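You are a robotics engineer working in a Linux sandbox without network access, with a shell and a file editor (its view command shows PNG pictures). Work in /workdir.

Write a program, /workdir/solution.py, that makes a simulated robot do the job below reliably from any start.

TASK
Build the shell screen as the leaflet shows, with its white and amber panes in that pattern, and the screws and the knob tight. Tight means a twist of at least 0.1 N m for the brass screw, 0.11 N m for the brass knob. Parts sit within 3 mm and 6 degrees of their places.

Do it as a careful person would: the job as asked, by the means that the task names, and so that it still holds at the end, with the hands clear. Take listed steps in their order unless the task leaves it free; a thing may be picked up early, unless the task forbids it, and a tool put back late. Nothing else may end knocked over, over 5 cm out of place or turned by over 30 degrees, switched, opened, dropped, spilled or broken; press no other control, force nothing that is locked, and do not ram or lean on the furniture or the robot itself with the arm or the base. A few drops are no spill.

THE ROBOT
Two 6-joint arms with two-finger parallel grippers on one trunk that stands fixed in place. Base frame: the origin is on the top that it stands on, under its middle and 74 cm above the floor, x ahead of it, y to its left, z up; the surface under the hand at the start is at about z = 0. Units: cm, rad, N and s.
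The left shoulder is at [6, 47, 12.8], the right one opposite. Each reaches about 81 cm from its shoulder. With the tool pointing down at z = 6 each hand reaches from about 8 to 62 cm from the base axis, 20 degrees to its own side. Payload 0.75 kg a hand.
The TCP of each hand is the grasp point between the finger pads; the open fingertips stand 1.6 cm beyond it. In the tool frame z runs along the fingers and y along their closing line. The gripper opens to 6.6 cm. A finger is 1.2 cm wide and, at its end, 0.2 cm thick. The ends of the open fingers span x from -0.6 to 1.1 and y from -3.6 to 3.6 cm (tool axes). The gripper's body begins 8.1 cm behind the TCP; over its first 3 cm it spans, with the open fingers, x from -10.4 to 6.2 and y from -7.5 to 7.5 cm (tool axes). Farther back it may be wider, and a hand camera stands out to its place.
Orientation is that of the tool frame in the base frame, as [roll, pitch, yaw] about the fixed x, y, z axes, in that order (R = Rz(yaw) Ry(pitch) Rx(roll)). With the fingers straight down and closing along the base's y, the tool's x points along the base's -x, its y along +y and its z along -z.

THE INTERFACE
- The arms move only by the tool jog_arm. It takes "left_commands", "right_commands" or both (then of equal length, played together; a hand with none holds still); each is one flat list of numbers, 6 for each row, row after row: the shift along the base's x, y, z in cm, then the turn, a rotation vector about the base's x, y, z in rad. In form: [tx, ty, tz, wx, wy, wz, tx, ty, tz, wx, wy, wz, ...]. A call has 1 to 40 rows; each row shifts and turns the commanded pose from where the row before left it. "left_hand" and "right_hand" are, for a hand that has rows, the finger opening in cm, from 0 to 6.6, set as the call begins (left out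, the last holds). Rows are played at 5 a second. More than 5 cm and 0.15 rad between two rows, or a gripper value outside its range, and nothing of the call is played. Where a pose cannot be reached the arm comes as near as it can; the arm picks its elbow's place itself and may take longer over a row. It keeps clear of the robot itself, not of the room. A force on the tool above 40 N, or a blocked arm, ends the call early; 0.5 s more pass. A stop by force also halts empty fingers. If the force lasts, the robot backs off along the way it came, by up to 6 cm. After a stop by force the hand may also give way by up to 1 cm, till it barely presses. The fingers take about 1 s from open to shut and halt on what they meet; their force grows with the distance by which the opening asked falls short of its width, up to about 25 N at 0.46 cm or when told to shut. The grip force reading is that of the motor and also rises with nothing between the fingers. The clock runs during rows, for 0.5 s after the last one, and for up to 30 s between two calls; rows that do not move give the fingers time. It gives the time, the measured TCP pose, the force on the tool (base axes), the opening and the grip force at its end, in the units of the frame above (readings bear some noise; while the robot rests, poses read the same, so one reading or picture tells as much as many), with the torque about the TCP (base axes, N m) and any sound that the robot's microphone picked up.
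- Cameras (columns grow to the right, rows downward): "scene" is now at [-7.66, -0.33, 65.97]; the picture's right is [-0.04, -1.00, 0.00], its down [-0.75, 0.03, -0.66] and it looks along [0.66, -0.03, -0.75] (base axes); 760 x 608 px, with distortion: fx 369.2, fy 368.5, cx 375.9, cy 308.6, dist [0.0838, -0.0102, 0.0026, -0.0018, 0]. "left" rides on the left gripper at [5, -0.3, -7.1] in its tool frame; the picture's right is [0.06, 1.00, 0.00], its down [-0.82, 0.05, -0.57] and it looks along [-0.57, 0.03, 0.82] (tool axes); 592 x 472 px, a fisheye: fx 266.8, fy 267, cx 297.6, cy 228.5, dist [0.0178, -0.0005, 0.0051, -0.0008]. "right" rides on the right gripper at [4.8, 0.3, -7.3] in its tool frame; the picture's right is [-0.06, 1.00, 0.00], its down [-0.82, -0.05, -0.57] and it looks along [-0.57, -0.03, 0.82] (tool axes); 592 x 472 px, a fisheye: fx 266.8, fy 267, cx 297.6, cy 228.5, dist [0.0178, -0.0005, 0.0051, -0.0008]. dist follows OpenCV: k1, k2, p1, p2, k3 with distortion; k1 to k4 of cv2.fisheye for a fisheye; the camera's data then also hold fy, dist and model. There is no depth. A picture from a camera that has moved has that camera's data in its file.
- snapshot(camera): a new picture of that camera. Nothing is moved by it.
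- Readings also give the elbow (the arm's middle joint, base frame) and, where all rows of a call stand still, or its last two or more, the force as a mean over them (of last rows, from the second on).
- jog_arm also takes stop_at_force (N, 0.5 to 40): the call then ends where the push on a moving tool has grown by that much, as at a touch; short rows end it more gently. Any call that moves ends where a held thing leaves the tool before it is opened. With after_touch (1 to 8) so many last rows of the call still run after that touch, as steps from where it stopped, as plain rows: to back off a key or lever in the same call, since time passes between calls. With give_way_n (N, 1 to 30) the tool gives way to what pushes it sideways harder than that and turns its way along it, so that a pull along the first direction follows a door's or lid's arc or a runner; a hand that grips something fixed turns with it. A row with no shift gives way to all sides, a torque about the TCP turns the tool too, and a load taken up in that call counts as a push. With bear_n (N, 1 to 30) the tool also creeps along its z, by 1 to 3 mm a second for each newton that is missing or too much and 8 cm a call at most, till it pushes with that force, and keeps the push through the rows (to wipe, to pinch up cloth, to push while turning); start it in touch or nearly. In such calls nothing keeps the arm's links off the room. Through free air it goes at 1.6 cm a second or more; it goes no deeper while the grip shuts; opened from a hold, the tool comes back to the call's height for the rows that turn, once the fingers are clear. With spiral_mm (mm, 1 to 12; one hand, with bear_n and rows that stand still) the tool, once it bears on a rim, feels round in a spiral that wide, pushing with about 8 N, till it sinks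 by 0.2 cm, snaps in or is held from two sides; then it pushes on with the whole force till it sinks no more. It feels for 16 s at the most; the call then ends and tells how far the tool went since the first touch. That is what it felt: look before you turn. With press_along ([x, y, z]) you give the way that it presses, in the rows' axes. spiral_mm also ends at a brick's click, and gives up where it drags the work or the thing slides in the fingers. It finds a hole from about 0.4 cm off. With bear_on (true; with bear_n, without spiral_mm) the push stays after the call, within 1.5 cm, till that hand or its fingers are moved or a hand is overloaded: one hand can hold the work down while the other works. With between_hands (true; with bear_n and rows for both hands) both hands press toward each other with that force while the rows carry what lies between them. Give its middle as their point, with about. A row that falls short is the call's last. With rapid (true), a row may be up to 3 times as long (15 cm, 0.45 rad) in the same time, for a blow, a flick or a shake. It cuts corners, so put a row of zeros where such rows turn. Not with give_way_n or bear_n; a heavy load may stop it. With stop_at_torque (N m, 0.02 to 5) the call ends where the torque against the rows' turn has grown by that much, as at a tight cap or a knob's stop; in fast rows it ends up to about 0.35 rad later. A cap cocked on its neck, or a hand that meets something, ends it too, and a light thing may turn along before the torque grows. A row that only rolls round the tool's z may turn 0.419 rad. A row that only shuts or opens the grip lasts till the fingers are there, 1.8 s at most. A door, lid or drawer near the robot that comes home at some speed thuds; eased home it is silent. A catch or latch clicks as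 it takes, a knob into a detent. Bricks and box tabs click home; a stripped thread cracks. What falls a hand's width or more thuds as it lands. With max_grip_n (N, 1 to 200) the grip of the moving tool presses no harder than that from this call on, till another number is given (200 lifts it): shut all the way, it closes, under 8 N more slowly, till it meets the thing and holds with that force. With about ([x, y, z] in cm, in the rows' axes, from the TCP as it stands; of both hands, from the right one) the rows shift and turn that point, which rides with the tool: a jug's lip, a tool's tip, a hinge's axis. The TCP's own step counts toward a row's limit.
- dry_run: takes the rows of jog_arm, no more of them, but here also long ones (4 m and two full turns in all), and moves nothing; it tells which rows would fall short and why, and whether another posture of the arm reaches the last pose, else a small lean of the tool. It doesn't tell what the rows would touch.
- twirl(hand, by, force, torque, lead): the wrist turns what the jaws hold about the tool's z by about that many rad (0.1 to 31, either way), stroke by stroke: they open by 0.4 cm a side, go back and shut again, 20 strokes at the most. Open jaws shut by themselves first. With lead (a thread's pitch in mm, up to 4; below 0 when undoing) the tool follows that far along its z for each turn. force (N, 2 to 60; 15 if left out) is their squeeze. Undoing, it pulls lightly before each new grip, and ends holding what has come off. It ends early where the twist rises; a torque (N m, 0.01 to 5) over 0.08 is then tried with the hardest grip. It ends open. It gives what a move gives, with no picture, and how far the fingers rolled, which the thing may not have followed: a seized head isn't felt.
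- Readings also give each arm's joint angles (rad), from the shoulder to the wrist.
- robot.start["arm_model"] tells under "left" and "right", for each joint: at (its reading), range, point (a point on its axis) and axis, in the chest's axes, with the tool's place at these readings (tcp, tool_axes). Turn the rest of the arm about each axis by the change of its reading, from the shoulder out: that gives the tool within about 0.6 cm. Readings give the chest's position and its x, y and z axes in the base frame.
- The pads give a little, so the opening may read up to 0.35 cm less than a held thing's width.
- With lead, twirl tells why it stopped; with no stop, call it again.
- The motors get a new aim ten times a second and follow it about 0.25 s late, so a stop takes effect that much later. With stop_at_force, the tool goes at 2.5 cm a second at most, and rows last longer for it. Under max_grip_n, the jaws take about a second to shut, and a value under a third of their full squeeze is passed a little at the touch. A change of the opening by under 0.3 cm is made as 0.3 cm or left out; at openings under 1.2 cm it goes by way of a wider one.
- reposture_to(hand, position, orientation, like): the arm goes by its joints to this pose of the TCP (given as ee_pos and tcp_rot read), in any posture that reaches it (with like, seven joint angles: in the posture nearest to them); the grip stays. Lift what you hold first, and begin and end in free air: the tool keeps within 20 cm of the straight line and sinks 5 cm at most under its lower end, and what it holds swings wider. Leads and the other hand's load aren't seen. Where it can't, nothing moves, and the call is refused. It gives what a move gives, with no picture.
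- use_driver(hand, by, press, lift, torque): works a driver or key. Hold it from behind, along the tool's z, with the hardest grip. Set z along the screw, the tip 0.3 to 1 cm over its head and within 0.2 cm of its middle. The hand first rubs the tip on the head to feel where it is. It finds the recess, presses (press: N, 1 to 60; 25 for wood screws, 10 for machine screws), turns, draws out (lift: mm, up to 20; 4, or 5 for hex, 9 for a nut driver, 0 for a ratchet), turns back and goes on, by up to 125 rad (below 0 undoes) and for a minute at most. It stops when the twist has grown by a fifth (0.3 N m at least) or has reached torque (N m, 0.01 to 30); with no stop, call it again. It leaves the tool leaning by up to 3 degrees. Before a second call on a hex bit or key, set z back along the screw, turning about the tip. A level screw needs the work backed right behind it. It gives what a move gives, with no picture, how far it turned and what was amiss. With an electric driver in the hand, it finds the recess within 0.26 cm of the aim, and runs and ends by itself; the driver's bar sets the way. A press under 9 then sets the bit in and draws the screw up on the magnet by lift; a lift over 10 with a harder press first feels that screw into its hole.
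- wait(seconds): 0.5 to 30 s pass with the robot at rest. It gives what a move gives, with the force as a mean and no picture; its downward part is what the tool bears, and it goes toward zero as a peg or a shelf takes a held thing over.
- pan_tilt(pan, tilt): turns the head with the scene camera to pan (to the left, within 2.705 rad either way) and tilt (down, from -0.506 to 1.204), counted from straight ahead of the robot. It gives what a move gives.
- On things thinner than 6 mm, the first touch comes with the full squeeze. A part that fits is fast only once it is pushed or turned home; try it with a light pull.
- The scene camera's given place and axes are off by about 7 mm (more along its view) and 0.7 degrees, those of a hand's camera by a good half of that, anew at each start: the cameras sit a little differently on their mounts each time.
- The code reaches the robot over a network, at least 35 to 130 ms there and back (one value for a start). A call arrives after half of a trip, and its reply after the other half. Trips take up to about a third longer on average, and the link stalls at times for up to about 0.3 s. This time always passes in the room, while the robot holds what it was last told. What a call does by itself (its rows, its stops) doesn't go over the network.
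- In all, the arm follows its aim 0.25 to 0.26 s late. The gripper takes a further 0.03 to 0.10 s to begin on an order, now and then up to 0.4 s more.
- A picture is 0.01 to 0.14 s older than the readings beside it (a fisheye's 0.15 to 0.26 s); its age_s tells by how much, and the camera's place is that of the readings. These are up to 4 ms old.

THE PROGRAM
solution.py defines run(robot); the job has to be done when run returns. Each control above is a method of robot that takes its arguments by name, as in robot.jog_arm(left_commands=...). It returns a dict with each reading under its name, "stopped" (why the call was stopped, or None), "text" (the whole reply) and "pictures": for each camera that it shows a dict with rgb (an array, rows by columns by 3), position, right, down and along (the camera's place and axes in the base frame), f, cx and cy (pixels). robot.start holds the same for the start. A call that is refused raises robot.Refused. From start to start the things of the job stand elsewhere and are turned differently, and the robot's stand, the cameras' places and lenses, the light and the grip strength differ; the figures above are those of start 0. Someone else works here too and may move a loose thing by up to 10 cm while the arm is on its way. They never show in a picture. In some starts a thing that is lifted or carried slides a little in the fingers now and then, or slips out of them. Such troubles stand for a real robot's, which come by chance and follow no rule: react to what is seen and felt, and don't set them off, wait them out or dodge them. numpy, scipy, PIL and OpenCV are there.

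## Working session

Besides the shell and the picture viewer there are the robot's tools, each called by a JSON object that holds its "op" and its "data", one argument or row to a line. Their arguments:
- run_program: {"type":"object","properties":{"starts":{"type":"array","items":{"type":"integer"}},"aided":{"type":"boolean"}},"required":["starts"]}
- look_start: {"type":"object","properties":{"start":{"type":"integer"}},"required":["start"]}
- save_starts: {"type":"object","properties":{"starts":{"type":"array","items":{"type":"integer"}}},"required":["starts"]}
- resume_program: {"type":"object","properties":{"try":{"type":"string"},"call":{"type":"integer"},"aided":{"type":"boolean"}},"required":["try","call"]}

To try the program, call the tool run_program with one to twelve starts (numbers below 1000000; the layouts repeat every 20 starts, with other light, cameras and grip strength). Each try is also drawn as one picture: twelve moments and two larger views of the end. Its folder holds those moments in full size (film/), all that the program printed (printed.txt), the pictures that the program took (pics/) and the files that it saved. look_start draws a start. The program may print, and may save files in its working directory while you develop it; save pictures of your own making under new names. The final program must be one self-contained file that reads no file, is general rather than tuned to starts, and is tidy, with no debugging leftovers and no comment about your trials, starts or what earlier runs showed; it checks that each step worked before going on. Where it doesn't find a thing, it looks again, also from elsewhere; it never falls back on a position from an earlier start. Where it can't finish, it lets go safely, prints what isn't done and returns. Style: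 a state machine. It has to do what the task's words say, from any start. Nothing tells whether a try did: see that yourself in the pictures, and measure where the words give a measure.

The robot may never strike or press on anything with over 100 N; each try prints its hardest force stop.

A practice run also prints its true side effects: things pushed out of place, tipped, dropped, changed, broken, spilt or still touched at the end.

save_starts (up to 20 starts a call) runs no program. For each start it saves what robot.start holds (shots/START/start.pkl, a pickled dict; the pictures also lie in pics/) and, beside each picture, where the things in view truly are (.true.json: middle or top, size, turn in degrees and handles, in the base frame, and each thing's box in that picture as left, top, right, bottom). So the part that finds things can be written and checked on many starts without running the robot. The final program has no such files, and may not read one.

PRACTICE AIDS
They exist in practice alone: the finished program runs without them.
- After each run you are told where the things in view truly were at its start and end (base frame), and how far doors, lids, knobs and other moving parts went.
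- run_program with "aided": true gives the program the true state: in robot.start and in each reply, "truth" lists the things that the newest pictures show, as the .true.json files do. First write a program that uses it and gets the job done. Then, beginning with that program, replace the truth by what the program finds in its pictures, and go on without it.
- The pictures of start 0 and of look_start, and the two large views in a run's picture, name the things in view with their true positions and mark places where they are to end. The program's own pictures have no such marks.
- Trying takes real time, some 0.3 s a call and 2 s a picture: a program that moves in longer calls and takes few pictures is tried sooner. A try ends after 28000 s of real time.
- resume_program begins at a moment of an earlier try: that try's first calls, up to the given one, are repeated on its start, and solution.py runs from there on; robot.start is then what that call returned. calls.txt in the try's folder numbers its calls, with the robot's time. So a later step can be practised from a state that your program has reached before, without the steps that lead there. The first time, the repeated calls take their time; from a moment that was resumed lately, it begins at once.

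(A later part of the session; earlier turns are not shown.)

```bash
cd /workdir; ls runs | tail -6; grep -n "CARRY:\|INSERT:\|GRASP:\|FIND:\|CHECK:\|PARK:\|CALIBRATE:\|^==" runs/033_start1/printed.txt | head -120
```

```text
031_start0
032_start0
033_start1
033_start2
033_start4
033_start6
1:== #0 t=0 CALIBRATE step 0 post frame (0.00,0.00,0.00|0.0,0.0,0.0)
29:== #28 t=60 PARK step 0 post frame (34.84,1.88,-0.00|0.0,0.0,-22.5)
52:== #50 t=113 FIND step 0 post frame (22.99,3.18,0.01|0.1,0.0,15.2)
56:== #53 t=117 GRASP step 0 post frame (22.99,3.18,0.01|0.1,0.0,15.2)
67:== #61 t=130 CARRY step 0 post frame (22.99,3.18,0.01|0.1,0.0,15.2)
77:== #66 t=143 INSERT step 0 post frame (22.95,3.12,0.02|0.1,0.0,15.2)
90:INSERT: the post is not as it was in the fingers
91:== #73 t=152 RECOVER step 0 post frame (22.95,3.08,0.01|0.1,0.0,15.2)
96:== #78 t=165 PARK step 0 post frame (23.02,3.10,-0.00|-0.0,0.0,14.7)
97:== #78 t=165 CARRY step 0 post frame (23.02,3.10,-0.00|-0.0,0.0,14.7)
107:== #83 t=175 INSERT step 0 post frame (22.97,3.04,0.00|0.0,0.0,15.1)
120:INSERT: the post is not as it was in the fingers
121:== #88 t=180 RECOVER step 0 post frame (22.96,3.06,0.00|0.0,0.0,15.1)
126:== #93 t=193 PARK step 0 post frame (22.99,3.06,0.00|-0.0,0.0,14.8)
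127:== #93 t=193 CARRY step 0 post frame (22.99,3.06,0.00|-0.0,0.0,14.8)
137:== #98 t=203 INSERT step 0 post frame (22.97,3.04,0.00|0.0,-0.0,15.0)
150:INSERT: the post is not as it was in the fingers
151:== #113 t=224 RECOVER step 0 post frame (22.97,3.06,0.00|0.0,-0.0,15.0)
156:== #118 t=238 PARK step 0 post frame (22.98,3.05,0.00|-0.0,-0.0,14.8)
157:== #118 t=238 CARRY step 0 post frame (22.98,3.05,0.00|-0.0,-0.0,14.8)
167:== #123 t=247 INSERT step 0 post frame (22.96,3.05,0.00|0.0,-0.0,15.0)
186:== #134 t=263 CHECK step 0 post frame (22.95,3.06,-0.00|0.0,-0.0,15.0)
190:== #136 t=268 PARK step 1 post frame (22.93,3.09,-0.00|0.0,-0.0,15.0)
191:== #136 t=268 FIND step 1 post frame (22.93,3.09,-0.00|0.0,-0.0,15.0)
261:== #157 t=320 GRASP step 1 post frame (22.93,3.09,-0.00|0.0,-0.0,15.0)
271:== #164 t=331 CARRY step 1 post frame (22.93,3.09,-0.00|0.0,-0.0,15.0)
281:== #169 t=342 INSERT step 1 post frame (22.92,3.06,-0.00|0.0,-0.0,15.0)
300:== #180 t=358 CHECK step 1 post frame (22.91,3.06,-0.00|0.0,-0.0,15.0)
304:== #182 t=362 PARK step 2 white pane frame (22.89,3.01,-0.00|0.0,-0.0,15.0)
305:== #182 t=362 FIND step 2 white pane frame (22.89,3.01,-0.00|0.0,-0.0,15.0)
309:== #185 t=368 GRASP step 2 white pane frame (22.89,3.01,-0.00|0.0,-0.0,15.0)
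319:== #192 t=379 CARRY step 2 white pane frame (22.89,3.01,-0.00|0.0,-0.0,15.0)
328:== #196 t=390 INSERT step 2 white pane frame (22.97,3.10,0.00|0.0,-0.0,15.0)
347:== #209 t=412 CHECK step 2 white pane frame (23.00,3.11,0.00|0.0,-0.0,15.1)
352:== #212 t=419 PARK step 3 amber pane frame (22.93,3.13,0.00|0.0,-0.0,15.1)
353:== #212 t=419 FIND step 3 amber pane frame (22.93,3.13,0.00|0.0,-0.0,15.1)
357:== #215 t=425 GRASP step 3 amber pane frame (22.93,3.13,0.00|0.0,-0.0,15.1)
367:== #222 t=436 CARRY step 3 amber pane frame (22.93,3.13,0.00|0.0,-0.0,15.1)
376:== #226 t=447 INSERT step 3 amber pane frame (22.93,3.14,0.00|0.0,-0.0,15.0)
395:== #236 t=464 CHECK step 3 amber pane frame (22.93,3.14,0.00|0.1,-0.0,15.0)
400:== #239 t=471 PARK step 4 white pane frame (22.87,3.13,0.00|0.1,-0.0,14.9)
401:== #239 t=471 FIND step 4 white pane frame (22.87,3.13,0.00|0.1,-0.0,14.9)
405:== #242 t=477 GRASP step 4 white pane frame (22.87,3.13,0.00|0.1,-0.0,14.9)
415:== #249 t=488 CARRY step 4 white pane frame (22.87,3.13,0.00|0.1,-0.0,14.9)
424:== #253 t=498 INSERT step 4 white pane frame (22.84,3.16,0.00|0.1,-0.0,14.9)
443:== #269 t=524 CHECK step 4 white pane frame (22.80,3.14,0.00|0.1,-0.0,14.9)
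449:== #273 t=537 PARK step 5 cross bar frame (22.76,3.12,0.00|0.1,-0.0,14.9)
460:== #283 t=563 FIND step 5 cross bar frame (22.59,-2.86,-0.01|-0.0,-0.0,-15.6)
463:== #286 t=569 GRASP step 5 cross bar frame (22.59,-2.86,-0.01|-0.0,-0.0,-15.6)
473:== #294 t=581 CARRY step 5 cross bar frame (22.59,-2.86,-0.01|-0.0,-0.0,-15.6)
479:CARRY: the cross bar is not as it was in the fingers
480:== #297 t=593 RECOVER step 5 cross bar frame (22.71,-2.86,0.00|0.0,0.1,-15.7)
485:== #302 t=606 PARK step 5 cross bar frame (22.83,-2.87,-0.00|0.0,0.0,-16.1)
486:== #302 t=606 CARRY step 5 cross bar frame (22.83,-2.87,-0.00|0.0,0.0,-16.1)
492:CARRY: the cross bar is not as it was in the fingers
493:== #305 t=613 RECOVER step 5 cross bar frame (22.81,-2.90,0.02|-0.0,0.0,-15.8)
498:== #310 t=626 PARK step 5 cross bar frame (22.84,-2.87,-0.00|0.0,0.0,-16.0)
499:== #310 t=626 CARRY step 5 cross bar frame (22.84,-2.87,-0.00|0.0,0.0,-16.0)
505:CARRY: the cross bar is not as it was in the fingers
506:== #313 t=634 RECOVER step 5 cross bar frame (22.83,-2.86,0.00|0.0,0.0,-15.8)
511:== #318 t=646 PARK step 5 cross bar frame (22.85,-2.87,-0.00|0.0,0.0,-16.0)
512:== #318 t=646 CARRY step 5 cross bar frame (22.85,-2.87,-0.00|0.0,0.0,-16.0)
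518:CARRY: the cross bar is not as it was in the fingers
519:== #321 t=654 RECOVER step 5 cross bar frame (22.86,-2.88,0.01|-0.0,0.0,-15.8)
524:== #326 t=666 PARK step 5 cross bar frame (22.86,-2.87,-0.00|0.0,0.0,-15.9)
525:== #326 t=666 CARRY step 5 cross bar frame (22.86,-2.87,-0.00|0.0,0.0,-15.9)
531:CARRY: the cross bar is not as it was in the fingers
532:== #329 t=674 RECOVER step 5 cross bar frame (22.86,-2.87,0.00|0.0,0.0,-15.8)
537:== #334 t=687 PARK step 5 cross bar frame (22.86,-2.87,-0.00|0.0,0.0,-15.9)
538:== #334 t=687 CARRY step 5 cross bar frame (22.86,-2.87,-0.00|0.0,0.0,-15.9)
544:CARRY: the cross bar is not as it was in the fingers
545:== #337 t=694 GIVE_UP step 5 cross bar frame (22.88,-2.88,0.00|-0.0,0.0,-15.9)
549:== #339 t=705 FINISH step 5 cross bar frame (22.88,-2.88,0.00|-0.0,0.0,-15.9)
```

```bash
cd /workdir; grep -n "CARRY:\|INSERT:\|GRASP:\|FIND:\|CHECK:\|PARK:\|CALIBRATE:\|^==" runs/033_start4/printed.txt | head -80;  grep -n "CARRY:\|INSERT:\|GRASP:\|FIND:\|CHECK:\|PARK:\|CALIBRATE:\|^==" runs/033_start6/printed.txt | head -80; cat tmp/fv.py; cat tmp/refit.py
```

```text
1:== #0 t=0 CALIBRATE step 0 post frame (0.00,0.00,0.00|0.0,0.0,0.0)
29:== #28 t=62 PARK step 0 post frame (33.97,-1.04,0.00|-0.0,-0.0,-87.2)
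52:== #50 t=121 FIND step 0 post frame (23.21,2.77,-0.00|-0.0,0.0,15.2)
59:== #55 t=130 GRASP step 0 post frame (23.21,2.77,-0.00|-0.0,0.0,15.2)
69:== #62 t=142 CARRY step 0 post frame (23.21,2.77,-0.00|-0.0,0.0,15.2)
79:== #67 t=155 INSERT step 0 post frame (23.22,2.81,0.00|-0.1,0.0,14.8)
92:INSERT: the post is not as it was in the fingers
93:== #73 t=162 RECOVER step 0 post frame (23.22,2.80,0.01|-0.1,0.0,14.8)
98:== #78 t=175 PARK step 0 post frame (23.21,2.99,0.00|-0.0,0.0,14.6)
99:== #78 t=175 CARRY step 0 post frame (23.21,2.99,0.00|-0.0,0.0,14.6)
109:== #83 t=185 INSERT step 0 post frame (23.18,2.83,0.01|-0.0,0.0,14.8)
122:INSERT: the post is not as it was in the fingers
123:== #96 t=203 RECOVER step 0 post frame (23.18,2.84,0.01|-0.0,0.0,14.8)
128:== #101 t=216 PARK step 0 post frame (23.18,2.92,0.00|-0.0,0.0,14.8)
129:== #101 t=216 CARRY step 0 post frame (23.18,2.92,0.00|-0.0,0.0,14.8)
139:== #106 t=226 INSERT step 0 post frame (23.17,2.83,0.00|-0.0,0.0,14.8)
152:INSERT: the post is not as it was in the fingers
153:== #117 t=241 RECOVER step 0 post frame (23.17,2.84,0.01|-0.0,0.0,14.8)
158:== #122 t=254 PARK step 0 post frame (23.18,2.89,0.00|-0.0,0.0,14.9)
159:== #122 t=254 CARRY step 0 post frame (23.18,2.89,0.00|-0.0,0.0,14.9)
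169:== #127 t=264 INSERT step 0 post frame (23.18,2.84,0.00|-0.0,0.0,14.8)
182:INSERT: the post is not as it was in the fingers
183:== #142 t=286 RECOVER step 0 post frame (23.16,2.84,0.00|-0.0,0.0,14.8)
188:== #147 t=299 PARK step 0 post frame (23.18,2.87,0.00|-0.0,0.0,14.9)
189:== #147 t=299 CARRY step 0 post frame (23.18,2.87,0.00|-0.0,0.0,14.9)
199:== #152 t=309 INSERT step 0 post frame (23.17,2.86,0.01|-0.0,0.0,14.8)
212:INSERT: the post is not as it was in the fingers
213:== #162 t=323 RECOVER step 0 post frame (23.17,2.85,0.01|-0.0,0.0,14.8)
218:== #167 t=336 PARK step 0 post frame (23.18,2.87,0.00|-0.0,0.0,14.9)
219:== #167 t=336 CARRY step 0 post frame (23.18,2.87,0.00|-0.0,0.0,14.9)
229:== #172 t=346 INSERT step 0 post frame (23.18,2.86,-0.00|-0.0,0.0,14.8)
242:INSERT: the post is not as it was in the fingers
243:== #183 t=361 GIVE_UP step 0 post frame (23.18,2.86,-0.00|-0.0,0.0,14.8)
247:== #185 t=371 FINISH step 0 post frame (23.18,2.86,-0.00|-0.0,0.0,14.8)
1:== #0 t=0 CALIBRATE step 0 post frame (0.00,0.00,0.00|0.0,0.0,0.0)
29:== #28 t=59 PARK step 0 post frame (29.69,-2.22,0.00|-0.0,0.0,-46.6)
51:== #49 t=112 FIND step 0 post frame (23.22,3.02,-0.00|0.0,0.0,14.3)
55:== #52 t=116 GRASP step 0 post frame (23.22,3.02,-0.00|0.0,0.0,14.3)
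65:== #59 t=126 CARRY step 0 post frame (23.22,3.02,-0.00|0.0,0.0,14.3)
75:== #64 t=139 INSERT step 0 post frame (23.26,3.09,-0.00|-0.0,0.0,14.1)
88:INSERT: the post is not as it was in the fingers
89:== #70 t=145 RECOVER step 0 post frame (23.25,3.09,-0.00|-0.0,0.0,14.2)
94:== #75 t=158 PARK step 0 post frame (23.30,3.09,0.00|-0.0,0.0,14.2)
95:== #75 t=158 CARRY step 0 post frame (23.30,3.09,0.00|-0.0,0.0,14.2)
105:== #80 t=168 INSERT step 0 post frame (23.28,3.11,-0.00|-0.0,0.0,14.2)
118:INSERT: the post is not as it was in the fingers
119:== #87 t=176 RECOVER step 0 post frame (23.28,3.10,-0.00|-0.0,0.0,14.2)
124:== #92 t=189 PARK step 0 post frame (23.30,3.10,0.00|-0.0,0.0,14.2)
125:== #92 t=189 CARRY step 0 post frame (23.30,3.10,0.00|-0.0,0.0,14.2)
135:== #97 t=198 INSERT step 0 post frame (23.29,3.11,0.01|-0.0,0.0,14.2)
148:INSERT: the post is not as it was in the fingers
149:== #104 t=206 RECOVER step 0 post frame (23.29,3.10,0.01|-0.0,0.0,14.2)
154:== #109 t=219 PARK step 0 post frame (23.29,3.10,0.00|-0.0,0.0,14.2)
155:== #109 t=219 CARRY step 0 post frame (23.29,3.10,0.00|-0.0,0.0,14.2)
165:== #114 t=229 INSERT step 0 post frame (23.28,3.12,0.01|0.0,0.0,14.2)
178:INSERT: the post is not as it was in the fingers
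179:== #122 t=238 RECOVER step 0 post frame (23.29,3.12,0.01|0.0,0.0,14.2)
184:== #127 t=252 PARK step 0 post frame (23.29,3.10,0.00|-0.0,0.0,14.2)
185:== #127 t=252 CARRY step 0 post frame (23.29,3.10,0.00|-0.0,0.0,14.2)
195:== #132 t=261 INSERT step 0 post frame (23.31,3.10,0.00|-0.0,0.0,14.2)
208:INSERT: the post is not as it was in the fingers
209:== #137 t=266 RECOVER step 0 post frame (23.29,3.10,0.00|-0.0,0.0,14.2)
214:== #142 t=279 PARK step 0 post frame (23.30,3.10,0.00|-0.0,-0.0,14.2)
215:== #142 t=279 CARRY step 0 post frame (23.30,3.10,0.00|-0.0,-0.0,14.2)
225:== #147 t=288 INSERT step 0 post frame (23.30,3.10,-0.00|-0.0,0.0,14.2)
238:INSERT: the post is not as it was in the fingers
239:== #154 t=297 GIVE_UP step 0 post frame (23.30,3.12,-0.00|-0.0,0.0,14.2)
243:== #156 t=306 FINISH step 0 post frame (23.30,3.12,-0.00|-0.0,0.0,14.2)
"""fv.py RUN n1 n2 ... [-z zoom] [-c cols] [--raw] [--crop x0,y0,x1,y1 (rotated coords)] : pictures with fits"""
import sys,pickle,glob,cv2,numpy as np,argparse
p=argparse.ArgumentParser();p.add_argument('run');p.add_argument('n',type=int,nargs='+');p.add_argument('-z',type=float,default=1);p.add_argument('-c',type=int,default=3);p.add_argument('--raw',action='store_true');p.add_argument('--both',action='store_true');p.add_argument('--crop');p.add_argument('-g',type=float,default=1);a=p.parse_args()
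pics,log=pickle.load(open(glob.glob(f'/workdir/runs/{a.run}*/fits.pkl')[0],'rb'))
out=[]
for n in a.n:
  for raw in ((1,0) if a.both else (a.raw,)):
    q=pics[n]; im=cv2.imdecode(q["rgb"],1).copy(); h,w=im.shape[:2]; fish=q['model']=='fisheye'
    im=(255*(im/255.)**(1/a.g)).astype(np.uint8)
    if fish: im=im[::-1,::-1]
    x0,y0,x1,y1=map(int,a.crop.split(',')) if a.crop else (0,0,w,h)
    im=cv2.resize(np.ascontiguousarray(im[y0:y1,x0:x1]),None,fx=a.z,fy=a.z,interpolation=cv2.INTER_CUBIC)
    if not raw:
      for g,f,s in q['marks']:
        for pts,c in ((f,(0,255,0) if s>.5 else (255,0,255)),):
            if fish: pts=[w-1,h-1]-pts
            for x,y in ((pts-[x0,y0]+.5)*a.z-.5).round().astype(int): cv2.circle(im,(int(x),int(y)),1 if a.z>2.5 else 0,c,-1)
    cv2.putText(im,str(n),(3,14),0,.5,(0,255,255),1); out.append(im)
H=max(i.shape[0] for i in out);W=max(i.shape[1] for i in out);c=min(a.c,len(out))
M=np.zeros((H*((len(out)+c-1)//c),W*c,3),np.uint8)
for i,im in enumerate(out): M[i//c*H:i//c*H+im.shape[0],i%c*W:i%c*W+im.shape[1]]=im
cv2.imwrite('/workdir/tmp/a.png',M[...,::-1])
"""offline refit helpers"""
import sys,pickle,glob,cv2,numpy as np
sys.path.insert(0,'/workdir')
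src='\n'.join(open('/workdir/src/'+f).read() for f in ['a_base.py','b_vision.py','c_arm.py','d_job.py'])
exec(src,globals())
np.set_printoptions(precision=2,suppress=True,linewidth=200)
def D(d): return f"[{d[0]:.2f} {d[1]:.2f} {d[2]:.2f}|{np.degrees(d[3]):.1f} {np.degrees(d[4]):.1f} {np.degrees(d[5]):.1f}]"
def load(run):
    return pickle.load(open(glob.glob(f'/workdir/runs/{run}*/fits.pkl')[0],'rb'))
def mkview(pics,e,hidden=True):
    q=dict(pics[e['n']]); q['rgb']=cv2.imdecode(q['rgb'],1)
    v=View(q,e['camera'])
    if hidden: v.hidden=np.unpackbits(e['hidden'])[:v.hidden.size].reshape(v.hidden.shape)
    return v
def others(e): return [(Shape(a,b),p) for a,b,p in e['others']]
def draw(v,sets,centre,half=40,z=6,g=1.3,mask=True):
    im=np.clip(v.rgb,0,255); im=(255*(im/255)**(1/g))
    if mask: im=im*np.where(v.hidden[...,None],[1,.7,.7],1)+v.hidden[...,None]*np.array([40,0,0])
    im=np.clip(im,0,255).astype(np.uint8)
    x0,y0=np.round(centre).astype(int)-half
    im=cv2.warpAffine(im,np.array([[z,0,-(x0-.5)*z-.5],[0,z,-(y0-.5)*z-.5]],float),(2*half*z,2*half*z),flags=cv2.INTER_CUBIC)
    for pts,c in sets:
        for x,y in ((pts-[x0,y0]+.5)*z-.5).round().astype(int): cv2.circle(im,(int(x),int(y)),1,c,-1)
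    return np.ascontiguousarray(im[::-1,::-1] if v.fisheye else im)
def save(ims,c=3):
    H=max(i.shape[0] for i in ims);W=max(i.shape[1] for i in ims);c=min(c,len(ims))
    M=np.zeros((H*((len(ims)+c-1)//c),W*c,3),np.uint8)
    for i,im in enumerate(ims): M[i//c*H:i//c*H+im.shape[0],i%c*W:i%c*W+im.shape[1]]=im
    cv2.imwrite('/workdir/tmp/a.png',M[...,::-1])
```

```bash
cd /workdir; sed -n 1,190p runs/033_start1/printed.txt | cut -c1-190
```

```text
== #0 t=0 CALIBRATE step 0 post frame (0.00,0.00,0.00|0.0,0.0,0.0)
   #1 left -> (10.00,22.00,6.00|-0.0,22.9,-0.0) err [0.14 -0.23 -0.31|0.1 0.1 -0.5] F [-1.2, 1.6, -1.6] w 6.59 
   #2 grip (6.6,) w 6.59 force 0.1
   fingers left score 0.99 [-0.17 0.01 0.50|0.1 0.3 0.2]
   #4 grip (2,) w 2.05 force 0.1
   fingers left score 0.96 [-0.16 0.02 0.49|0.1 0.3 0.2]
   #6 left -> (22.00,31.00,26.00|0.0,-0.0,-34.4) err [-0.10 0.24 0.06|0.0 -0.1 0.6] F [-0.2, -0.2, -2.6] w 2.05 
   #7 right -> (10.00,-22.00,6.00|0.0,22.9,0.0) err [0.14 0.33 -0.30|-0.1 0.3 0.2] F [0.5, 3.9, 0.0] w 6.59 
   #8 grip (6.6,) w 6.59 force 0.1
   fingers right score 0.99 [-0.15 -0.03 0.11|-0.0 -0.1 0.1]
   #10 grip (2,) w 1.94 force 0.1
   fingers right score 1.00 [-0.16 -0.03 0.10|0.0 -0.0 0.1]
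   #12 right -> (22.00,-31.00,26.00|0.0,-0.0,34.4) err [-0.06 -0.29 0.11|-0.1 -0.4 -0.1] F [-0.4, -0.3, -1.9] w 1.94 
   #14 left -> (19.59,11.03,22.00|0.0,-25.8,-27.7) err [-0.19 0.06 0.03|-0.2 0.2 0.2] F [-0.4, -3.0, 1.2] w 6.59 
   #15 fit FRAME score 0.66 at (34.37,0.55,0.84|-3.5,-1.4,-20.5) moved [-0.28 -2.39 0.85|-3.5 -1.4 1.6] sd [0.03 0.01 0.04|0.1 0.1 0.1]
   #16 left -> (28.87,12.65,23.00|0.0,-5.7,-56.3) err [-0.07 0.06 0.12|0.2 -0.2 0.2] F [3.0, -4.4, 2.4] w 6.59 
   #17 fit FRAME score 0.85 at (35.01,2.81,-0.15|1.0,-0.0,-21.7) moved [-0.07 -0.03 -0.15|1.0 -0.0 0.1] sd [0.02 0.01 0.03|0.1 0.1 0.1]
   #18 left -> (33.95,20.59,27.00|0.0,-17.2,-85.0) err [-0.05 0.07 0.12|0.2 -0.4 0.1] F [0.6, -2.7, 0.1] w 6.59 
   #19 fit FRAME score 0.89 at (35.46,2.57,0.04|0.2,-0.3,-22.6) moved [-0.14 0.20 0.04|0.1 -0.3 -0.1] sd [0.02 0.02 0.03|0.1 0.1 0.1]
   #20 left -> (22.00,31.00,26.00|0.0,-0.0,-34.4) err [0.09 0.04 0.03|-0.1 -0.2 -0.0] F [2.5, -1.9, 0.4] w 6.59 
   #21 right -> (19.72,-6.88,22.00|0.0,-25.8,30.7) err [-0.15 -0.25 0.07|0.0 0.1 -0.3] F [0.0, -4.1, -4.7] w 6.59 
   #22 fit FRAME score 0.89 at (33.59,1.21,-0.52|-0.6,2.6,-24.3) moved [-1.06 -1.63 -0.52|-0.6 2.6 -2.1] sd [0.03 0.04 0.05|0.2 0.2 0.1]
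   #23 right -> (29.08,-8.00,23.00|-0.0,-5.7,59.4) err [-0.03 -0.19 0.06|-0.1 -0.3 -0.1] F [0.1, 0.0, 0.3] w 6.59 
   #24 fit FRAME score 0.90 at (35.40,2.01,-0.09|0.3,-0.4,-22.5) moved [0.39 0.01 -0.09|0.3 -0.4 -0.2] sd [0.02 0.02 0.04|0.1 0.1 0.1]
   #25 right -> (34.57,-15.67,27.00|0.0,-17.2,88.0) err [0.04 -0.10 0.11|-0.1 -0.7 -0.1] F [-0.1, -0.6, -2.0] w 6.59 
   #26 fit FRAME score 0.89 at (34.94,1.86,-0.08|-0.1,-0.1,-22.8) moved [0.15 -0.01 -0.08|-0.1 -0.1 -0.1] sd [0.02 0.02 0.03|0.1 0.1 0.1]
   #27 right -> (22.00,-31.00,26.00|0.0,-0.0,34.4) err [-0.07 0.05 -0.05|0.2 -0.2 -0.4] F [2.0, 1.0, 2.3] w 6.59 
   #28 choose_berths {'left': '(22.79,2.87,0.00|0.0,0.0,16.0)', 'right': '(22.79,-2.87,0.00|0.0,0.0,-16.0)'}
== #28 t=60 PARK step 0 post frame (34.84,1.88,-0.00|0.0,0.0,-22.5)
   #29 left -> (25.23,5.86,20.00|0.0,0.0,-22.5) err [-0.13 -0.02 -0.19|0.1 0.4 0.1] F [-1.2, 2.0, -2.1] w 5.0 
   #30 fit FRAME score 0.85 at (34.81,1.87,-0.22|0.3,0.3,-22.4) moved [-0.02 -0.02 -0.22|0.3 0.3 0.1] sd [0.02 0.01 0.03|0.0 0.1 0.0]
   #31 left -> (25.20,5.81,14.50|0.1,0.0,-22.4) err [0.01 -0.16 -0.05|-0.2 0.2 0.2] F [1.2, -1.9, -0.4] w 5.0 
   #32 left -> (25.20,5.81,14.50|0.1,0.0,-22.4) err [0.01 -0.06 -0.07|-0.1 0.1 -0.2] F [-0.1, -0.1, -2.0] w 5.0 
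   #33 grip (0,) w 1.58 force 33.1
   #34 left -> (12.80,0.00,14.50|0.0,0.0,-0.3) err [0.48 0.26 -0.13|0.2 -0.1 0.7] F [1.5, 6.2, -1.0] w 1.58 T
   #35 left -> (12.46,-0.18,14.50|0.0,-0.0,-0.3) err [0.52 0.29 -0.12|0.4 -0.2 1.1] F [1.6, 4.8, 0.4] w 1.58 T
   #36 grip (5,) w 4.97 force 0.1
   #37 left -> (13.03,0.20,20.00|0.0,-0.0,0.8) err [-0.03 0.13 0.04|-0.2 0.2 -0.1] F [0.3, -2.6, 0.3] w 4.97 
   #38 fit FRAME score 0.88 at (23.33,0.32,-0.13|0.1,-0.0,1.0) moved [-0.09 -0.03 -0.13|0.1 -0.0 0.2] sd [0.02 0.01 0.02|0.0 0.0 0.0]
   #39 left -> (22.00,31.00,26.00|0.0,-0.0,-34.4) err [0.09 0.04 0.03|0.0 -0.2 0.2] F [2.5, -0.5, 2.6] w 4.97 
   #40 left -> (31.46,0.45,19.99|0.0,-13.8,1.0) err [0.05 0.05 0.04|-0.1 0.3 -0.0] F [3.2, -6.6, 2.9] w 4.97 
   #41 fit FRAME score 0.94 at (23.39,0.96,-0.07|0.3,-0.1,1.3) moved [0.09 0.65 -0.06|0.3 -0.1 0.2] sd [0.02 0.01 0.02|0.0 0.1 0.1]
   #42 left -> (33.20,0.96,14.49|-0.0,-8.6,2.0) err [-0.02 0.03 0.49|-0.6 -0.1 0.1] F [-4.4, 8.2, -3.0] w 4.97 
   #43 left -> (33.20,0.96,14.49|-0.0,-8.6,2.0) err [0.03 -0.01 -0.24|0.2 0.3 -0.2] F [-1.6, 3.1, -2.3] w 4.97 
   #44 grip (0,) w 1.58 force 33.2
   #45 left -> (32.93,5.74,14.50|0.0,-8.6,15.1) err [0.31 -0.04 -0.27|0.0 -0.0 -0.2] F [4.7, -4.2, 0.7] w 1.58 T
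   #46 left -> (32.71,5.77,14.50|0.0,-8.6,15.1) err [0.43 0.15 -0.25|0.2 0.0 0.3] F [6.3, -5.7, 4.2] w 1.58 T
   #47 grip (5,) w 5.0 force 0.1
   #48 left -> (30.96,5.39,20.00|0.0,-13.8,15.4) err [-0.02 -0.01 -0.26|-0.1 0.1 0.3] F [-2.4, 3.7, -3.0] w 5.0 
   #49 fit FRAME score 0.93 at (22.94,3.30,0.01|0.3,0.0,15.2) moved [-0.14 0.11 0.01|0.3 0.0 -0.2] sd [0.01 0.02 0.02|0.0 0.1 0.2]
   #50 left -> (22.00,31.00,26.00|0.0,-0.0,-34.4) err [0.06 -0.01 -0.09|0.1 -0.6 -0.2] F [-0.4, 0.4, -2.3] w 5.0 
== #50 t=113 FIND step 0 post frame (22.99,3.18,0.01|0.1,0.0,15.2)
   #52 left -> (26.77,20.10,21.20|-0.1,-0.2,-73.9) err [0.12 -0.12 -0.01|-0.1 -0.4 -0.0] F [3.9, -3.6, 2.5] w 4.61 
   #53 fit HOLDER score 0.18 at (26.94,20.12,0.42|0.0,0.0,16.2) moved [0.23 -0.37 0.00|0.0 -0.0 -0.2] sd [0.05 0.10 0.19|0.3 0.3 1.1]
   #53 fit 6 score 0.86 at (26.71,20.16,0.66|-0.2,0.2,86.3) moved [-0.23 0.02 0.16|-0.3 0.0 -19.7] sd [0.05 0.05 0.11|0.2 0.2 0.8]
== #53 t=117 GRASP step 0 post frame (22.99,3.18,0.01|0.1,0.0,15.2)
   #54 left -> (26.69,19.81,18.36|0.0,-0.0,-93.7) err [0.08 -0.01 0.01|0.0 -0.5 -0.2] F [-0.4, 0.7, -1.1] w 3.6 
   #55 fit HOLDER score 0.14 at (26.78,20.17,0.45|0.0,0.0,16.3) moved [0.08 -0.28 0.04|0.0 0.0 -0.1] sd [0.05 0.09 0.19|0.3 0.3 1.0]
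   #55 fit 6 score 0.92 at (26.72,20.20,0.73|-0.2,0.1,86.2) moved [0.04 -0.01 0.07|-0.2 0.1 -0.2] sd [0.04 0.03 0.06|0.1 0.2 0.6]
   #56 left -> (26.70,19.85,16.23|0.0,-0.0,-93.8) err [0.00 -0.02 0.05|-0.0 -0.3 0.0] F [-0.8, 1.2, -2.3] w 3.6 
   #57 left -> (26.70,19.85,15.43|0.0,-0.0,-93.8) err [-0.10 0.10 -0.08|0.2 0.1 -0.1] F [-3.3, 4.5, -5.1] w 3.6 
   #58 left -> (26.70,19.85,15.43|0.0,-0.0,-93.8) err [-0.03 0.02 0.05|0.1 0.0 0.1] F [-3.9, 4.6, -3.2] w 3.6 
   #59 grip (0,) w 1.51 force 32.8
   #60 left -> (26.70,19.84,19.49|0.2,0.1,-93.8) err [-0.05 0.05 -0.11|0.1 0.1 -0.1] F [-0.8, 1.5, -1.6] w 1.51 
   #61 fit POST score 0.88 at (26.65,20.25,4.60|-0.2,-0.2,-93.9) moved [-0.07 -0.07 -0.02|-0.3 -0.2 0.0] sd [0.05 0.02 0.05|0.1 0.2 0.4]
   #61 find_held held (-0.39,-0.07,-14.77|-0.3,-0.3,0.0) 
== #61 t=130 CARRY step 0 post frame (22.99,3.18,0.01|0.1,0.0,15.2)
   #62 right -> (23.94,-13.16,12.99|0.0,-37.3,105.2) err [0.04 0.05 -0.02|-0.1 -0.5 0.2] F [-2.2, -1.0, -2.6] w 6.59 
   #63 left -> (18.09,10.10,19.30|0.4,0.3,15.2) err [-0.04 0.04 -0.02|-0.5 0.4 -0.1] F [-0.1, -0.2, -2.1] w 1.51 
   #64 left -> (20.19,2.39,19.29|0.4,0.3,15.2) err [0.03 0.09 0.04|-0.2 0.0 0.3] F [-2.4, 9.0, -4.5] w 1.51 
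   #65 fit FRAME score 0.91 at (23.07,3.05,0.04|-0.1,0.0,15.1) moved [0.04 -0.15 0.03|-0.1 0.0 -0.1] sd [0.01 0.01 0.02|0.0 0.1 0.0]
   #65 fit POST score 0.73 at (19.68,2.42,4.53|0.1,0.1,15.6) moved [-0.00 0.01 0.01|0.0 0.0 0.0] sd [0.03 0.03 0.05|0.1 0.2 0.4]
   #65 find_held held (-0.39,-0.06,-14.76|-0.3,-0.3,0.0) 
   #66 fit FRAME score 0.92 at (23.11,3.37,0.24|0.4,-0.0,15.3) moved [0.15 0.22 0.23|0.3 -0.1 0.0] sd [0.01 0.02 0.02|0.1 0.1 0.1]
   #66 fit POST score 0.93 at (19.62,2.42,4.50|0.1,0.0,15.5) moved [0.02 -0.01 -0.04|-0.0 -0.0 0.0] sd [0.02 0.04 0.06|0.2 0.1 0.5]
   #66 sight_both foot -0.03 0.20 1.57 rot [0.01 0.03 0.33] held [ 0.37 -0.07 14.8 ] 
== #66 t=143 INSERT step 0 post frame (22.95,3.12,0.02|0.1,0.0,15.2)
   #67 left -> (20.13,2.32,18.23|0.4,0.3,15.1) err [0.02 -0.13 -0.01|-0.4 0.1 0.1] F [0.6, -0.5, -1.7] w 1.51 
   #70 fit FRAME score 0.92 at (22.99,3.08,-0.00|0.1,-0.0,15.2) moved [0.04 -0.05 -0.02|-0.0 -0.0 0.0] sd [0.01 0.01 0.02|0.0 0.1 0.0]
   #70 fit POST score 0.76 at (19.59,2.09,3.41|-0.1,0.9,15.3) moved [-0.19 0.00 -0.00|0.0 0.7 -0.0] sd [0.03 0.03 0.04|0.1 0.2 0.4]
   #70 find_held held (-0.56,-0.06,-14.80|-0.3,0.5,0.0) 
   #71 fit FRAME score 0.92 at (22.95,3.10,0.02|0.1,0.0,15.2) moved [-0.02 0.02 0.00|0.0 0.0 -0.0] sd [0.01 0.02 0.01|0.1 0.1 0.1]
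   #71 fit POST score 0.94 at (19.68,2.13,3.41|-0.0,0.6,15.4) moved [0.12 0.00 0.00|0.0 -0.3 0.2] sd [0.02 0.04 0.06|0.2 0.1 0.5]
   #71 sight_both foot -0.04 -0.07 0.48 rot [-0.15  0.6   0.25] held [ 0.44 -0.06 14.8 ] 
   #71 aim [0 0] calls 5 foot -0.04 -0.07 0.48 rot [-0.15  0.6   0.25] held [ 0.44 -0.06 14.8 ] 
   #72 dip 1.18 (20.25,2.18,17.16|1.3,0.4,15.2) F [0.6, -1.2, -1.1]
   #73 fit FRAME score 0.91 at (22.95,3.07,0.00|0.1,0.0,15.2) moved [-0.02 -0.02 -0.01|-0.0 -0.0 0.0] sd [0.02 0.01 0.02|0.0 0.1 0.0]
   #73 fit POST score 0.00 at (19.65,2.28,2.38|1.1,0.6,15.4) moved [0.00 -0.00 0.00|-0.0 -0.0 -0.0] sd [0.43 0.21 0.10|0.9 1.7 0.6]
   #73 fit POST score 0.00 at (19.65,2.28,2.38|1.1,0.6,15.4) moved [0.00 -0.00 0.00|-0.0 -0.0 -0.0] sd [1.49 0.72 0.35|3.0 6.0 2.0]
INSERT: the post is not as it was in the fingers
== #73 t=152 RECOVER step 0 post frame (22.95,3.08,0.01|0.1,0.0,15.2)
   #74 grip (0,) w 1.51 force 33.4
   #75 left -> (15.00,20.00,20.00|0.0,-0.0,-0.0) err [-0.06 -0.10 0.00|-0.2 -0.1 0.1] F [0.8, -2.5, -0.2] w 1.51 
   #76 grip (6.6,) w 6.59 force 0.0
   #77 right -> (22.00,-31.00,26.00|0.0,-0.0,34.4) err [-0.04 -0.05 -0.01|0.3 0.1 0.0] F [-0.7, 0.2, -2.7] w 6.59 
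== #78 t=165 PARK step 0 post frame (23.02,3.10,-0.00|-0.0,0.0,14.7)
== #78 t=165 CARRY step 0 post frame (23.02,3.10,-0.00|-0.0,0.0,14.7)
   #79 right -> (23.81,-13.23,13.00|0.0,-37.2,104.7) err [0.10 0.04 -0.04|-0.2 -0.5 0.1] F [0.2, -1.0, -1.7] w 6.59 
   #80 left -> (18.10,10.08,19.31|0.2,-0.2,14.5) err [-0.08 0.05 -0.01|0.2 -0.1 0.0] F [0.1, -0.8, -1.3] w 1.51 
   #81 left -> (20.13,2.34,19.31|0.2,-0.2,14.5) err [-0.13 0.01 0.01|0.1 0.2 -0.2] F [0.1, -1.4, 0.1] w 1.51 
   #82 fit FRAME score 0.91 at (22.91,2.97,0.01|-0.1,0.1,15.2) moved [-0.14 -0.10 0.01|-0.1 0.1 0.5] sd [0.01 0.01 0.02|0.0 0.1 0.0]
   #82 fit POST score 0.76 at (19.63,2.21,4.54|-0.2,-0.1,14.3) moved [0.00 -0.08 0.02|-0.3 -0.2 -0.1] sd [0.03 0.03 0.05|0.1 0.2 0.4]
   #82 find_held held (-0.43,-0.14,-14.79|-0.6,-0.0,0.1) 
   #83 fit FRAME score 0.93 at (22.98,3.08,0.04|0.1,0.0,15.1) moved [0.02 0.06 0.04|0.1 -0.0 -0.0] sd [0.01 0.02 0.01|0.1 0.1 0.1]
   #83 fit POST score 0.91 at (19.62,2.22,4.52|-0.2,-0.1,14.3) moved [-0.01 -0.01 -0.02|-0.0 -0.0 -0.0] sd [0.02 0.04 0.06|0.2 0.1 0.5]
   #83 sight_both foot -0.08 0.08 1.61 rot [-0.19 -0.14 -0.83] held [ 0.44 -0.14 14.81] 
== #83 t=175 INSERT step 0 post frame (22.97,3.04,0.00|0.0,0.0,15.1)
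   #84 left -> (20.16,2.27,18.22|0.6,0.0,15.0) err [-0.04 -0.00 -0.05|-0.3 -0.2 0.0] F [1.2, -8.2, 2.6] w 1.51 
   #85 fit FRAME score 0.92 at (23.00,3.16,0.01|0.1,-0.1,15.1) moved [0.06 0.11 0.01|0.1 -0.1 -0.0] sd [0.01 0.01 0.02|0.0 0.1 0.0]
   #85 fit POST score 0.80 at (19.74,2.05,3.41|-0.3,-0.2,15.0) moved [0.05 0.01 0.03|0.0 -0.2 -0.1] sd [0.03 0.03 0.04|0.1 0.2 0.4]
   #85 find_held held (-0.39,-0.13,-14.78|-0.6,-0.2,0.0) 
   #86 fit FRAME score 0.91 at (22.97,3.06,-0.01|0.0,-0.0,15.1) moved [-0.00 -0.02 -0.02|-0.0 -0.0 0.0] sd [0.01 0.02 0.01|0.1 0.1 0.1]
   #86 fit POST score 0.92 at (19.74,2.04,3.40|-0.3,-0.2,15.0) moved [-0.00 -0.00 -0.01|0.0 0.0 0.0] sd [0.02 0.04 0.05|0.2 0.1 0.5]
   #86 sight_both foot -0.01 -0.15 0.49 rot [-0.36 -0.16 -0.08] held [ 0.39 -0.14 14.79] 
   #86 aim [0 0] calls 3 foot -0.01 -0.15 0.49 rot [-0.36 -0.16 -0.08] held [ 0.39 -0.14 14.79] 
   #87 dip 1.19 (20.13,2.15,17.12|1.7,0.1,15.0) F [-1.4, -0.4, -1.6]
   #88 fit FRAME score 0.92 at (22.96,3.08,-0.01|0.1,-0.0,15.1) moved [-0.00 0.01 -0.02|0.0 -0.0 -0.0] sd [0.02 0.01 0.02|0.0 0.1 0.0]
   #88 fit POST score 0.00 at (19.64,2.31,2.36|1.1,-0.0,15.0) moved [0.00 -0.00 0.00|0.0 0.0 0.0] sd [0.43 0.21 0.10|0.9 1.7 0.6]
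   #88 fit POST score 0.00 at (19.64,2.31,2.36|1.1,-0.0,15.0) moved [0.00 -0.00 0.00|0.0 0.0 0.0] sd [1.49 0.72 0.35|3.0 6.0 2.0]
INSERT: the post is not as it was in the fingers
== #88 t=180 RECOVER step 0 post frame (22.96,3.06,0.00|0.0,0.0,15.1)
   #89 grip (0,) w 1.51 force 32.6
   #90 left -> (15.00,20.00,20.00|0.0,-0.0,-0.0) err [0.07 -0.01 0.07|-0.1 -0.2 0.1] F [1.2, -2.3, 0.7] w 1.51 
   #91 grip (6.6,) w 6.59 force 0.0
   #92 right -> (22.00,-31.00,26.00|0.0,-0.0,34.4) err [0.03 -0.05 -0.01|0.2 -0.2 -0.0] F [-0.9, -1.4, -2.8] w 6.59 
== #93 t=193 PARK step 0 post frame (22.99,3.06,0.00|-0.0,0.0,14.8)
== #93 t=193 CARRY step 0 post frame (22.99,3.06,0.00|-0.0,0.0,14.8)
   #94 right -> (23.81,-13.27,13.00|0.0,-37.2,104.8) err [0.08 0.02 -0.09|-0.5 -0.3 0.0] F [0.4, -0.3, -3.0] w 6.59 
   #95 left -> (18.11,10.04,19.30|0.5,0.2,14.8) err [-0.09 0.17 0.01|0.2 0.3 -0.1] F [0.2, -0.3, 0.3] w 1.51 
   #96 left -> (20.15,2.30,19.30|0.5,0.2,14.8) err [-0.02 0.06 0.07|0.1 -0.1 0.2] F [-2.7, 8.5, -5.6] w 1.51 
   #97 fit FRAME score 0.92 at (22.97,3.03,0.01|-0.0,0.0,15.1) moved [-0.03 -0.02 0.01|-0.0 0.0 0.3] sd [0.01 0.01 0.02|0.0 0.1 0.0]
   #97 fit POST score 0.74 at (19.70,2.19,4.58|-0.2,-0.0,14.8) moved [-0.04 -0.07 0.01|-0.3 0.1 -0.1] sd [0.04 0.03 0.05|0.1 0.2 0.4]
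   #97 find_held held (-0.43,-0.21,-14.77|-0.8,-0.1,-0.0) 
   #98 fit FRAME score 0.93 at (22.96,3.06,0.02|0.1,-0.0,15.0) moved [-0.01 0.03 0.01|0.1 -0.0 0.0] sd [0.01 0.02 0.01|0.1 0.1 0.1]
   #98 fit POST score 0.94 at (19.73,2.20,4.54|-0.2,-0.0,14.9) moved [0.04 -0.00 -0.04|0.0 -0.0 0.1] sd [0.02 0.04 0.06|0.2 0.1 0.5]
   #98 sight_both foot 0.02 0.03 1.62 rot [-0.22 -0.01 -0.14] held [ 0.39 -0.21 14.81] 
== #98 t=203 INSERT step 0 post frame (22.97,3.04,0.00|0.0,-0.0,15.0)
   #99 left -> (20.11,2.26,18.23|0.8,0.1,15.0) err [0.01 0.06 -0.01|-0.2 0.1 -0.1] F [0.4, -0.2, -0.8] w 1.51 
   #105 fit FRAME score 0.92 at (22.95,3.06,0.01|0.0,0.0,15.0) moved [-0.01 0.03 0.00|0.0 0.0 0.0] sd [0.01 0.01 0.02|0.0 0.1 0.0]
   #105 fit POST score 0.79 at (19.68,2.08,3.68|-0.2,0.0,15.1) moved [0.01 0.02 0.03|0.1 -0.1 0.0] sd [0.03 0.02 0.05|0.1 0.2 0.4]
   #105 find_held held (-0.39,-0.19,-14.78|-0.8,-0.2,0.0) 
   #106 fit FRAME score 0.93 at (22.98,3.05,-0.01|0.0,-0.0,15.0) moved [0.02 -0.00 -0.02|-0.0 -0.0 -0.0] sd [0.01 0.02 0.01|0.1 0.1 0.1]
   #106 fit POST score 0.94 at (19.70,2.09,3.68|-0.2,0.1,15.1) moved [0.01 -0.00 0.01|0.0 0.0 0.0] sd [0.02 0.04 0.07|0.2 0.1 0.5]
   #106 sight_both foot -0.04 -0.09 0.77 rot [-0.24  0.06  0.04] held [ 0.38 -0.19 14.78] 
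   #111 aim [0 0] calls 13 foot -0.02 -0.03 0.42 rot [0.13 0.15 0.11] held [ 0.38 -0.19 14.78] 
   #112 dip 1.12 (20.22,2.08,17.01|2.2,0.4,15.1) F [0.5, -1.7, -1.2]
   #113 fit FRAME score 0.90 at (22.99,3.06,-0.00|0.0,-0.0,15.0) moved [0.03 -0.01 -0.01|-0.0 -0.0 -0.0] sd [0.02 0.01 0.02|0.0 0.1 0.0]
   #113 fit POST score 0.00 at (19.65,2.33,2.25|1.5,0.2,15.1) moved [0.00 -0.00 0.00|0.0 0.0 0.0] sd [0.43 0.21 0.10|0.9 1.7 0.6]
   #113 fit POST score 0.00 at (19.65,2.33,2.25|1.5,0.2,15.1) moved [0.00 -0.00 0.00|0.0 0.0 0.0] sd [1.49 0.72 0.35|3.0 6.0 2.0]
INSERT: the post is not as it was in the fingers
== #113 t=224 RECOVER step 0 post frame (22.97,3.06,0.00|0.0,-0.0,15.0)
   #114 grip (0,) w 1.55 force 33.4
   #115 left -> (15.00,20.00,20.00|0.0,-0.0,-0.0) err [0.06 -0.20 0.04|-0.2 -0.1 -0.1] F [3.1, -4.5, 3.0] w 1.55 
   #116 grip (6.6,) w 6.59 force 0.0
   #117 right -> (22.00,-31.00,26.00|0.0,-0.0,34.4) err [-0.05 0.02 0.08|0.4 -0.4 -0.1] F [-0.9, -0.5, -2.5] w 6.59 
== #118 t=238 PARK step 0 post frame (22.98,3.05,0.00|-0.0,-0.0,14.8)
== #118 t=238 CARRY step 0 post frame (22.98,3.05,0.00|-0.0,-0.0,14.8)
   #119 right -> (23.81,-13.28,13.00|-0.0,-37.2,104.8) err [0.02 -0.01 0.01|-0.2 -0.3 -0.1] F [0.0, -1.4, -1.6] w 6.59 
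   #120 left -> (18.09,10.02,19.29|0.8,0.2,14.8) err [-0.09 0.09 -0.03|0.2 0.3 -0.2] F [-1.9, 2.6, -2.5] w 1.51 
   #121 left -> (20.13,2.29,19.29|0.8,0.2,14.8) err [-0.02 0.08 -0.01|0.2 -0.1 0.2] F [-2.6, 9.1, -4.6] w 1.51 
   #122 fit FRAME score 0.93 at (22.94,3.08,0.00|0.0,0.0,15.0) moved [-0.03 0.04 0.00|0.0 0.0 0.2] sd [0.01 0.01 0.02|0.0 0.1 0.0]
   #122 fit POST score 0.78 at (19.70,2.21,4.51|-0.2,-0.1,14.9) moved [-0.04 -0.07 0.01|-0.3 0.1 -0.0] sd [0.03 0.02 0.05|0.1 0.2 0.4]
   #122 find_held held (-0.42,-0.26,-14.77|-1.1,-0.1,0.1) 
   #123 fit FRAME score 0.91 at (22.95,3.05,-0.01|0.0,-0.0,15.0) moved [-0.01 -0.00 -0.01|-0.0 -0.0 0.0] sd [0.01 0.02 0.01|0.1 0.1 0.1]
   #123 fit POST score 0.92 at (19.73,2.22,4.46|-0.2,-0.1,15.0) moved [0.05 -0.00 -0.04|0.0 -0.0 0.1] sd [0.02 0.04 0.06|0.1 0.1 0.5]
   #123 sight_both foot 0.04 0.03 1.55 rot [-0.17 -0.07 -0.01] held [ 0.37 -0.26 14.81] 
== #123 t=247 INSERT step 0 post frame (22.96,3.05,0.00|0.0,-0.0,15.0)
   #124 left -> (20.10,2.27,18.22|1.1,0.2,14.8) err [-0.01 -0.07 0.08|-0.4 0.0 0.1] F [1.8, -6.3, 1.4] w 1.51 
   #127 fit FRAME score 0.92 at (22.95,3.04,0.00|0.0,-0.0,15.0) moved [-0.01 -0.01 0.00|-0.0 -0.0 0.0] sd [0.01 0.01 0.02|0.0 0.1 0.0]
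   #127 fit POST score 0.76 at (19.74,2.07,3.55|-0.2,0.1,15.0) moved [-0.02 0.02 0.02|0.1 -0.0 -0.1] sd [0.03 0.03 0.05|0.1 0.2 0.4]
   #127 find_held held (-0.39,-0.24,-14.79|-1.0,-0.2,0.1) 
   #128 fit FRAME score 0.92 at (22.97,3.06,-0.00|0.0,-0.0,15.0) moved [0.02 0.01 -0.00|0.0 -0.0 -0.0] sd [0.01 0.02 0.01|0.1 0.1 0.1]
   #128 fit POST score 0.89 at (19.76,2.08,3.52|-0.2,0.1,15.0) moved [0.02 -0.00 -0.03|0.0 0.0 0.0] sd [0.02 0.04 0.07|0.2 0.1 0.5]
   #128 sight_both foot 0.04 -0.11 0.61 rot [-0.25  0.07  0.01] held [ 0.37 -0.24 14.82] 
   #128 aim [0 0] calls 5 foot 0.04 -0.11 0.61 rot [-0.25  0.07  0.01] held [ 0.37 -0.24 14.82] 
   #129 dip 1.31 (20.32,2.11,17.20|2.0,0.1,15.0) F [-1.3, 4.9, -4.4]
   #130 fit FRAME score 0.91 at (22.99,3.06,-0.01|-0.0,-0.1,15.0) moved [0.03 0.00 -0.01|-0.0 -0.0 0.0] sd [0.02 0.01 0.02|0.0 0.1 0.0]
   #130 fit POST score 0.60 at (19.67,2.21,2.44|0.9,0.5,15.0) moved [-0.14 -0.04 0.03|-0.2 0.5 -0.0] sd [0.11 0.03 0.05|0.1 0.4 0.4]
   #130 find_held held (-0.51,-0.28,-14.79|-1.1,0.3,0.1) 
   #131 fit FRAME score 0.92 at (22.95,3.06,-0.00|0.0,-0.0,15.0) moved [-0.01 -0.00 -0.00|0.0 -0.0 -0.0] sd [0.01 0.02 0.01|0.1 0.1 0.1]
   #131 fit POST score 0.96 at (19.72,2.23,2.43|0.9,0.4,15.0) moved [0.06 0.00 -0.01|0.0 -0.2 0.0] sd [0.03 0.04 0.07|0.2 0.2 0.5]
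   #131 sight_both foot 0.04 0.03 -0.47 rot [0.86 0.36 0.03] held [ 0.45 -0.27 14.8 ] 
   #132 left -> (20.10,2.28,15.30|1.1,-0.1,14.9) err [0.11 -0.03 0.62|-0.6 -0.1 0.2] F [3.1, -8.5, 9.6] w 1.51 T
   #133 grip (3.1,) w 3.13 force 0.1
   #134 left -> (20.17,2.25,21.00|0.5,-0.1,15.0) err [-0.05 0.08 0.04|0.2 0.0 0.0] F [-2.4, 6.8, -5.0] w 3.13 
== #134 t=263 CHECK step 0 post frame (22.95,3.06,-0.00|0.0,-0.0,15.0)
   #135 left -> (22.00,31.00,26.00|0.0,-0.0,-34.4) err [0.06 0.04 0.13|-0.2 -0.5 0.3] F [2.8, -1.7, 3.4] w 3.13 
   #136 fit FRAME score 0.89 at (22.93,3.11,0.02|0.0,-0.0,15.0) moved [-0.00 0.05 0.02|0.0 -0.0 0.0] sd [0.01 0.02 0.02|0.1 0.1 0.1]
   #136 fit POST score 0.93 at (19.71,2.23,1.08|0.2,-0.1,15.0) moved [0.04 -0.00 -0.02|0.1 -0.1 0.0] sd [0.03 0.05 0.05|0.6 0.2 0.6]
== #136 t=268 PARK step 1 post frame (22.93,3.09,-0.00|0.0,-0.0,15.0)
```

```bash
cd /workdir; python3 tmp/fv.py 033_start1 69 70 73 293 297 294 -c 3 2>&1 | tail -3; grep -n "#29[0-7] " runs/033_start1/printed.txt | cut -c1-200
```

```text
    q=pics[n]; im=cv2.imdecode(q["rgb"],1).copy(); h,w=im.shape[:2]; fish=q['model']=='fisheye'
      ~~~~^^^
KeyError: 69
467:   #290 right -> (26.07,-25.94,2.93|-0.0,-0.0,84.5) err [0.11 0.05 -0.04|0.1 -0.1 -0.1] F [-0.7, -1.0, -0.2] w 3.1 
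468:   #291 right -> (26.07,-25.94,2.93|-0.0,-0.0,84.5) err [0.07 0.05 -0.04|0.1 -0.1 0.0] F [3.3, 2.3, 0.3] w 3.1 
469:   #292 grip (0,) w 1.08 force 33.1
470:   #293 right -> (26.15,-25.90,6.90|0.0,-0.2,84.5) err [-0.15 -0.11 -0.14|-0.2 0.0 -0.3] F [-2.1, -2.1, -2.8] w 1.08 
471:   #294 fit BAR score 0.74 at (25.95,-26.52,4.60|0.0,-0.2,84.2) moved [-0.18 -0.00 -0.14|0.0 -0.4 -0.1] sd [0.02 0.02 0.06|0.7 0.9 0.3]
472:   #294 find_held held (-0.59,-0.00,-2.20|0.0,-0.3,-0.1) 
473:== #294 t=581 CARRY step 5 cross bar frame (22.59,-2.86,-0.01|-0.0,-0.0,-15.6)
474:   #295 left -> (20.41,14.36,22.79|0.0,-37.2,-105.6) err [0.10 -0.02 0.02|0.0 -0.7 0.1] F [1.5, -1.4, -1.6] w 6.59 
475:   #296 right -> (16.68,-1.20,20.59|-0.1,0.2,-15.5) err [-0.13 -0.02 0.13|0.9 -0.0 0.0] F [1.9, 9.3, 3.8] w 1.08 
476:   #297 fit 24 score 0.88 at (22.59,-2.86,0.03|0.1,0.4,-15.6) moved [-0.01 0.00 0.04|0.1 0.4 -0.0] sd [0.01 0.01 0.02|0.0 0.1 0.0]
477:   #297 fit BAR score 0.00 at (15.93,-0.96,18.46|0.8,0.1,-15.6) moved [0.00 0.00 0.00|0.0 0.0 -0.0] sd [0.13 0.04 0.10|0.9 1.7 0.6]
478:   #297 fit BAR score 0.00 at (15.93,-0.96,18.46|0.8,0.1,-15.6) moved [0.00 0.00 0.00|0.0 0.0 -0.0] sd [0.43 0.12 0.35|3.0 6.0 2.0]
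480:== #297 t=593 RECOVER step 5 cross bar frame (22.71,-2.86,0.00|0.0,0.1,-15.7)
```

```bash
cd /workdir; python3 tmp/fv.py 033_start1 70 73 130 294 297 71 -c 3 -g 1.3
```

```text
(no output)
```

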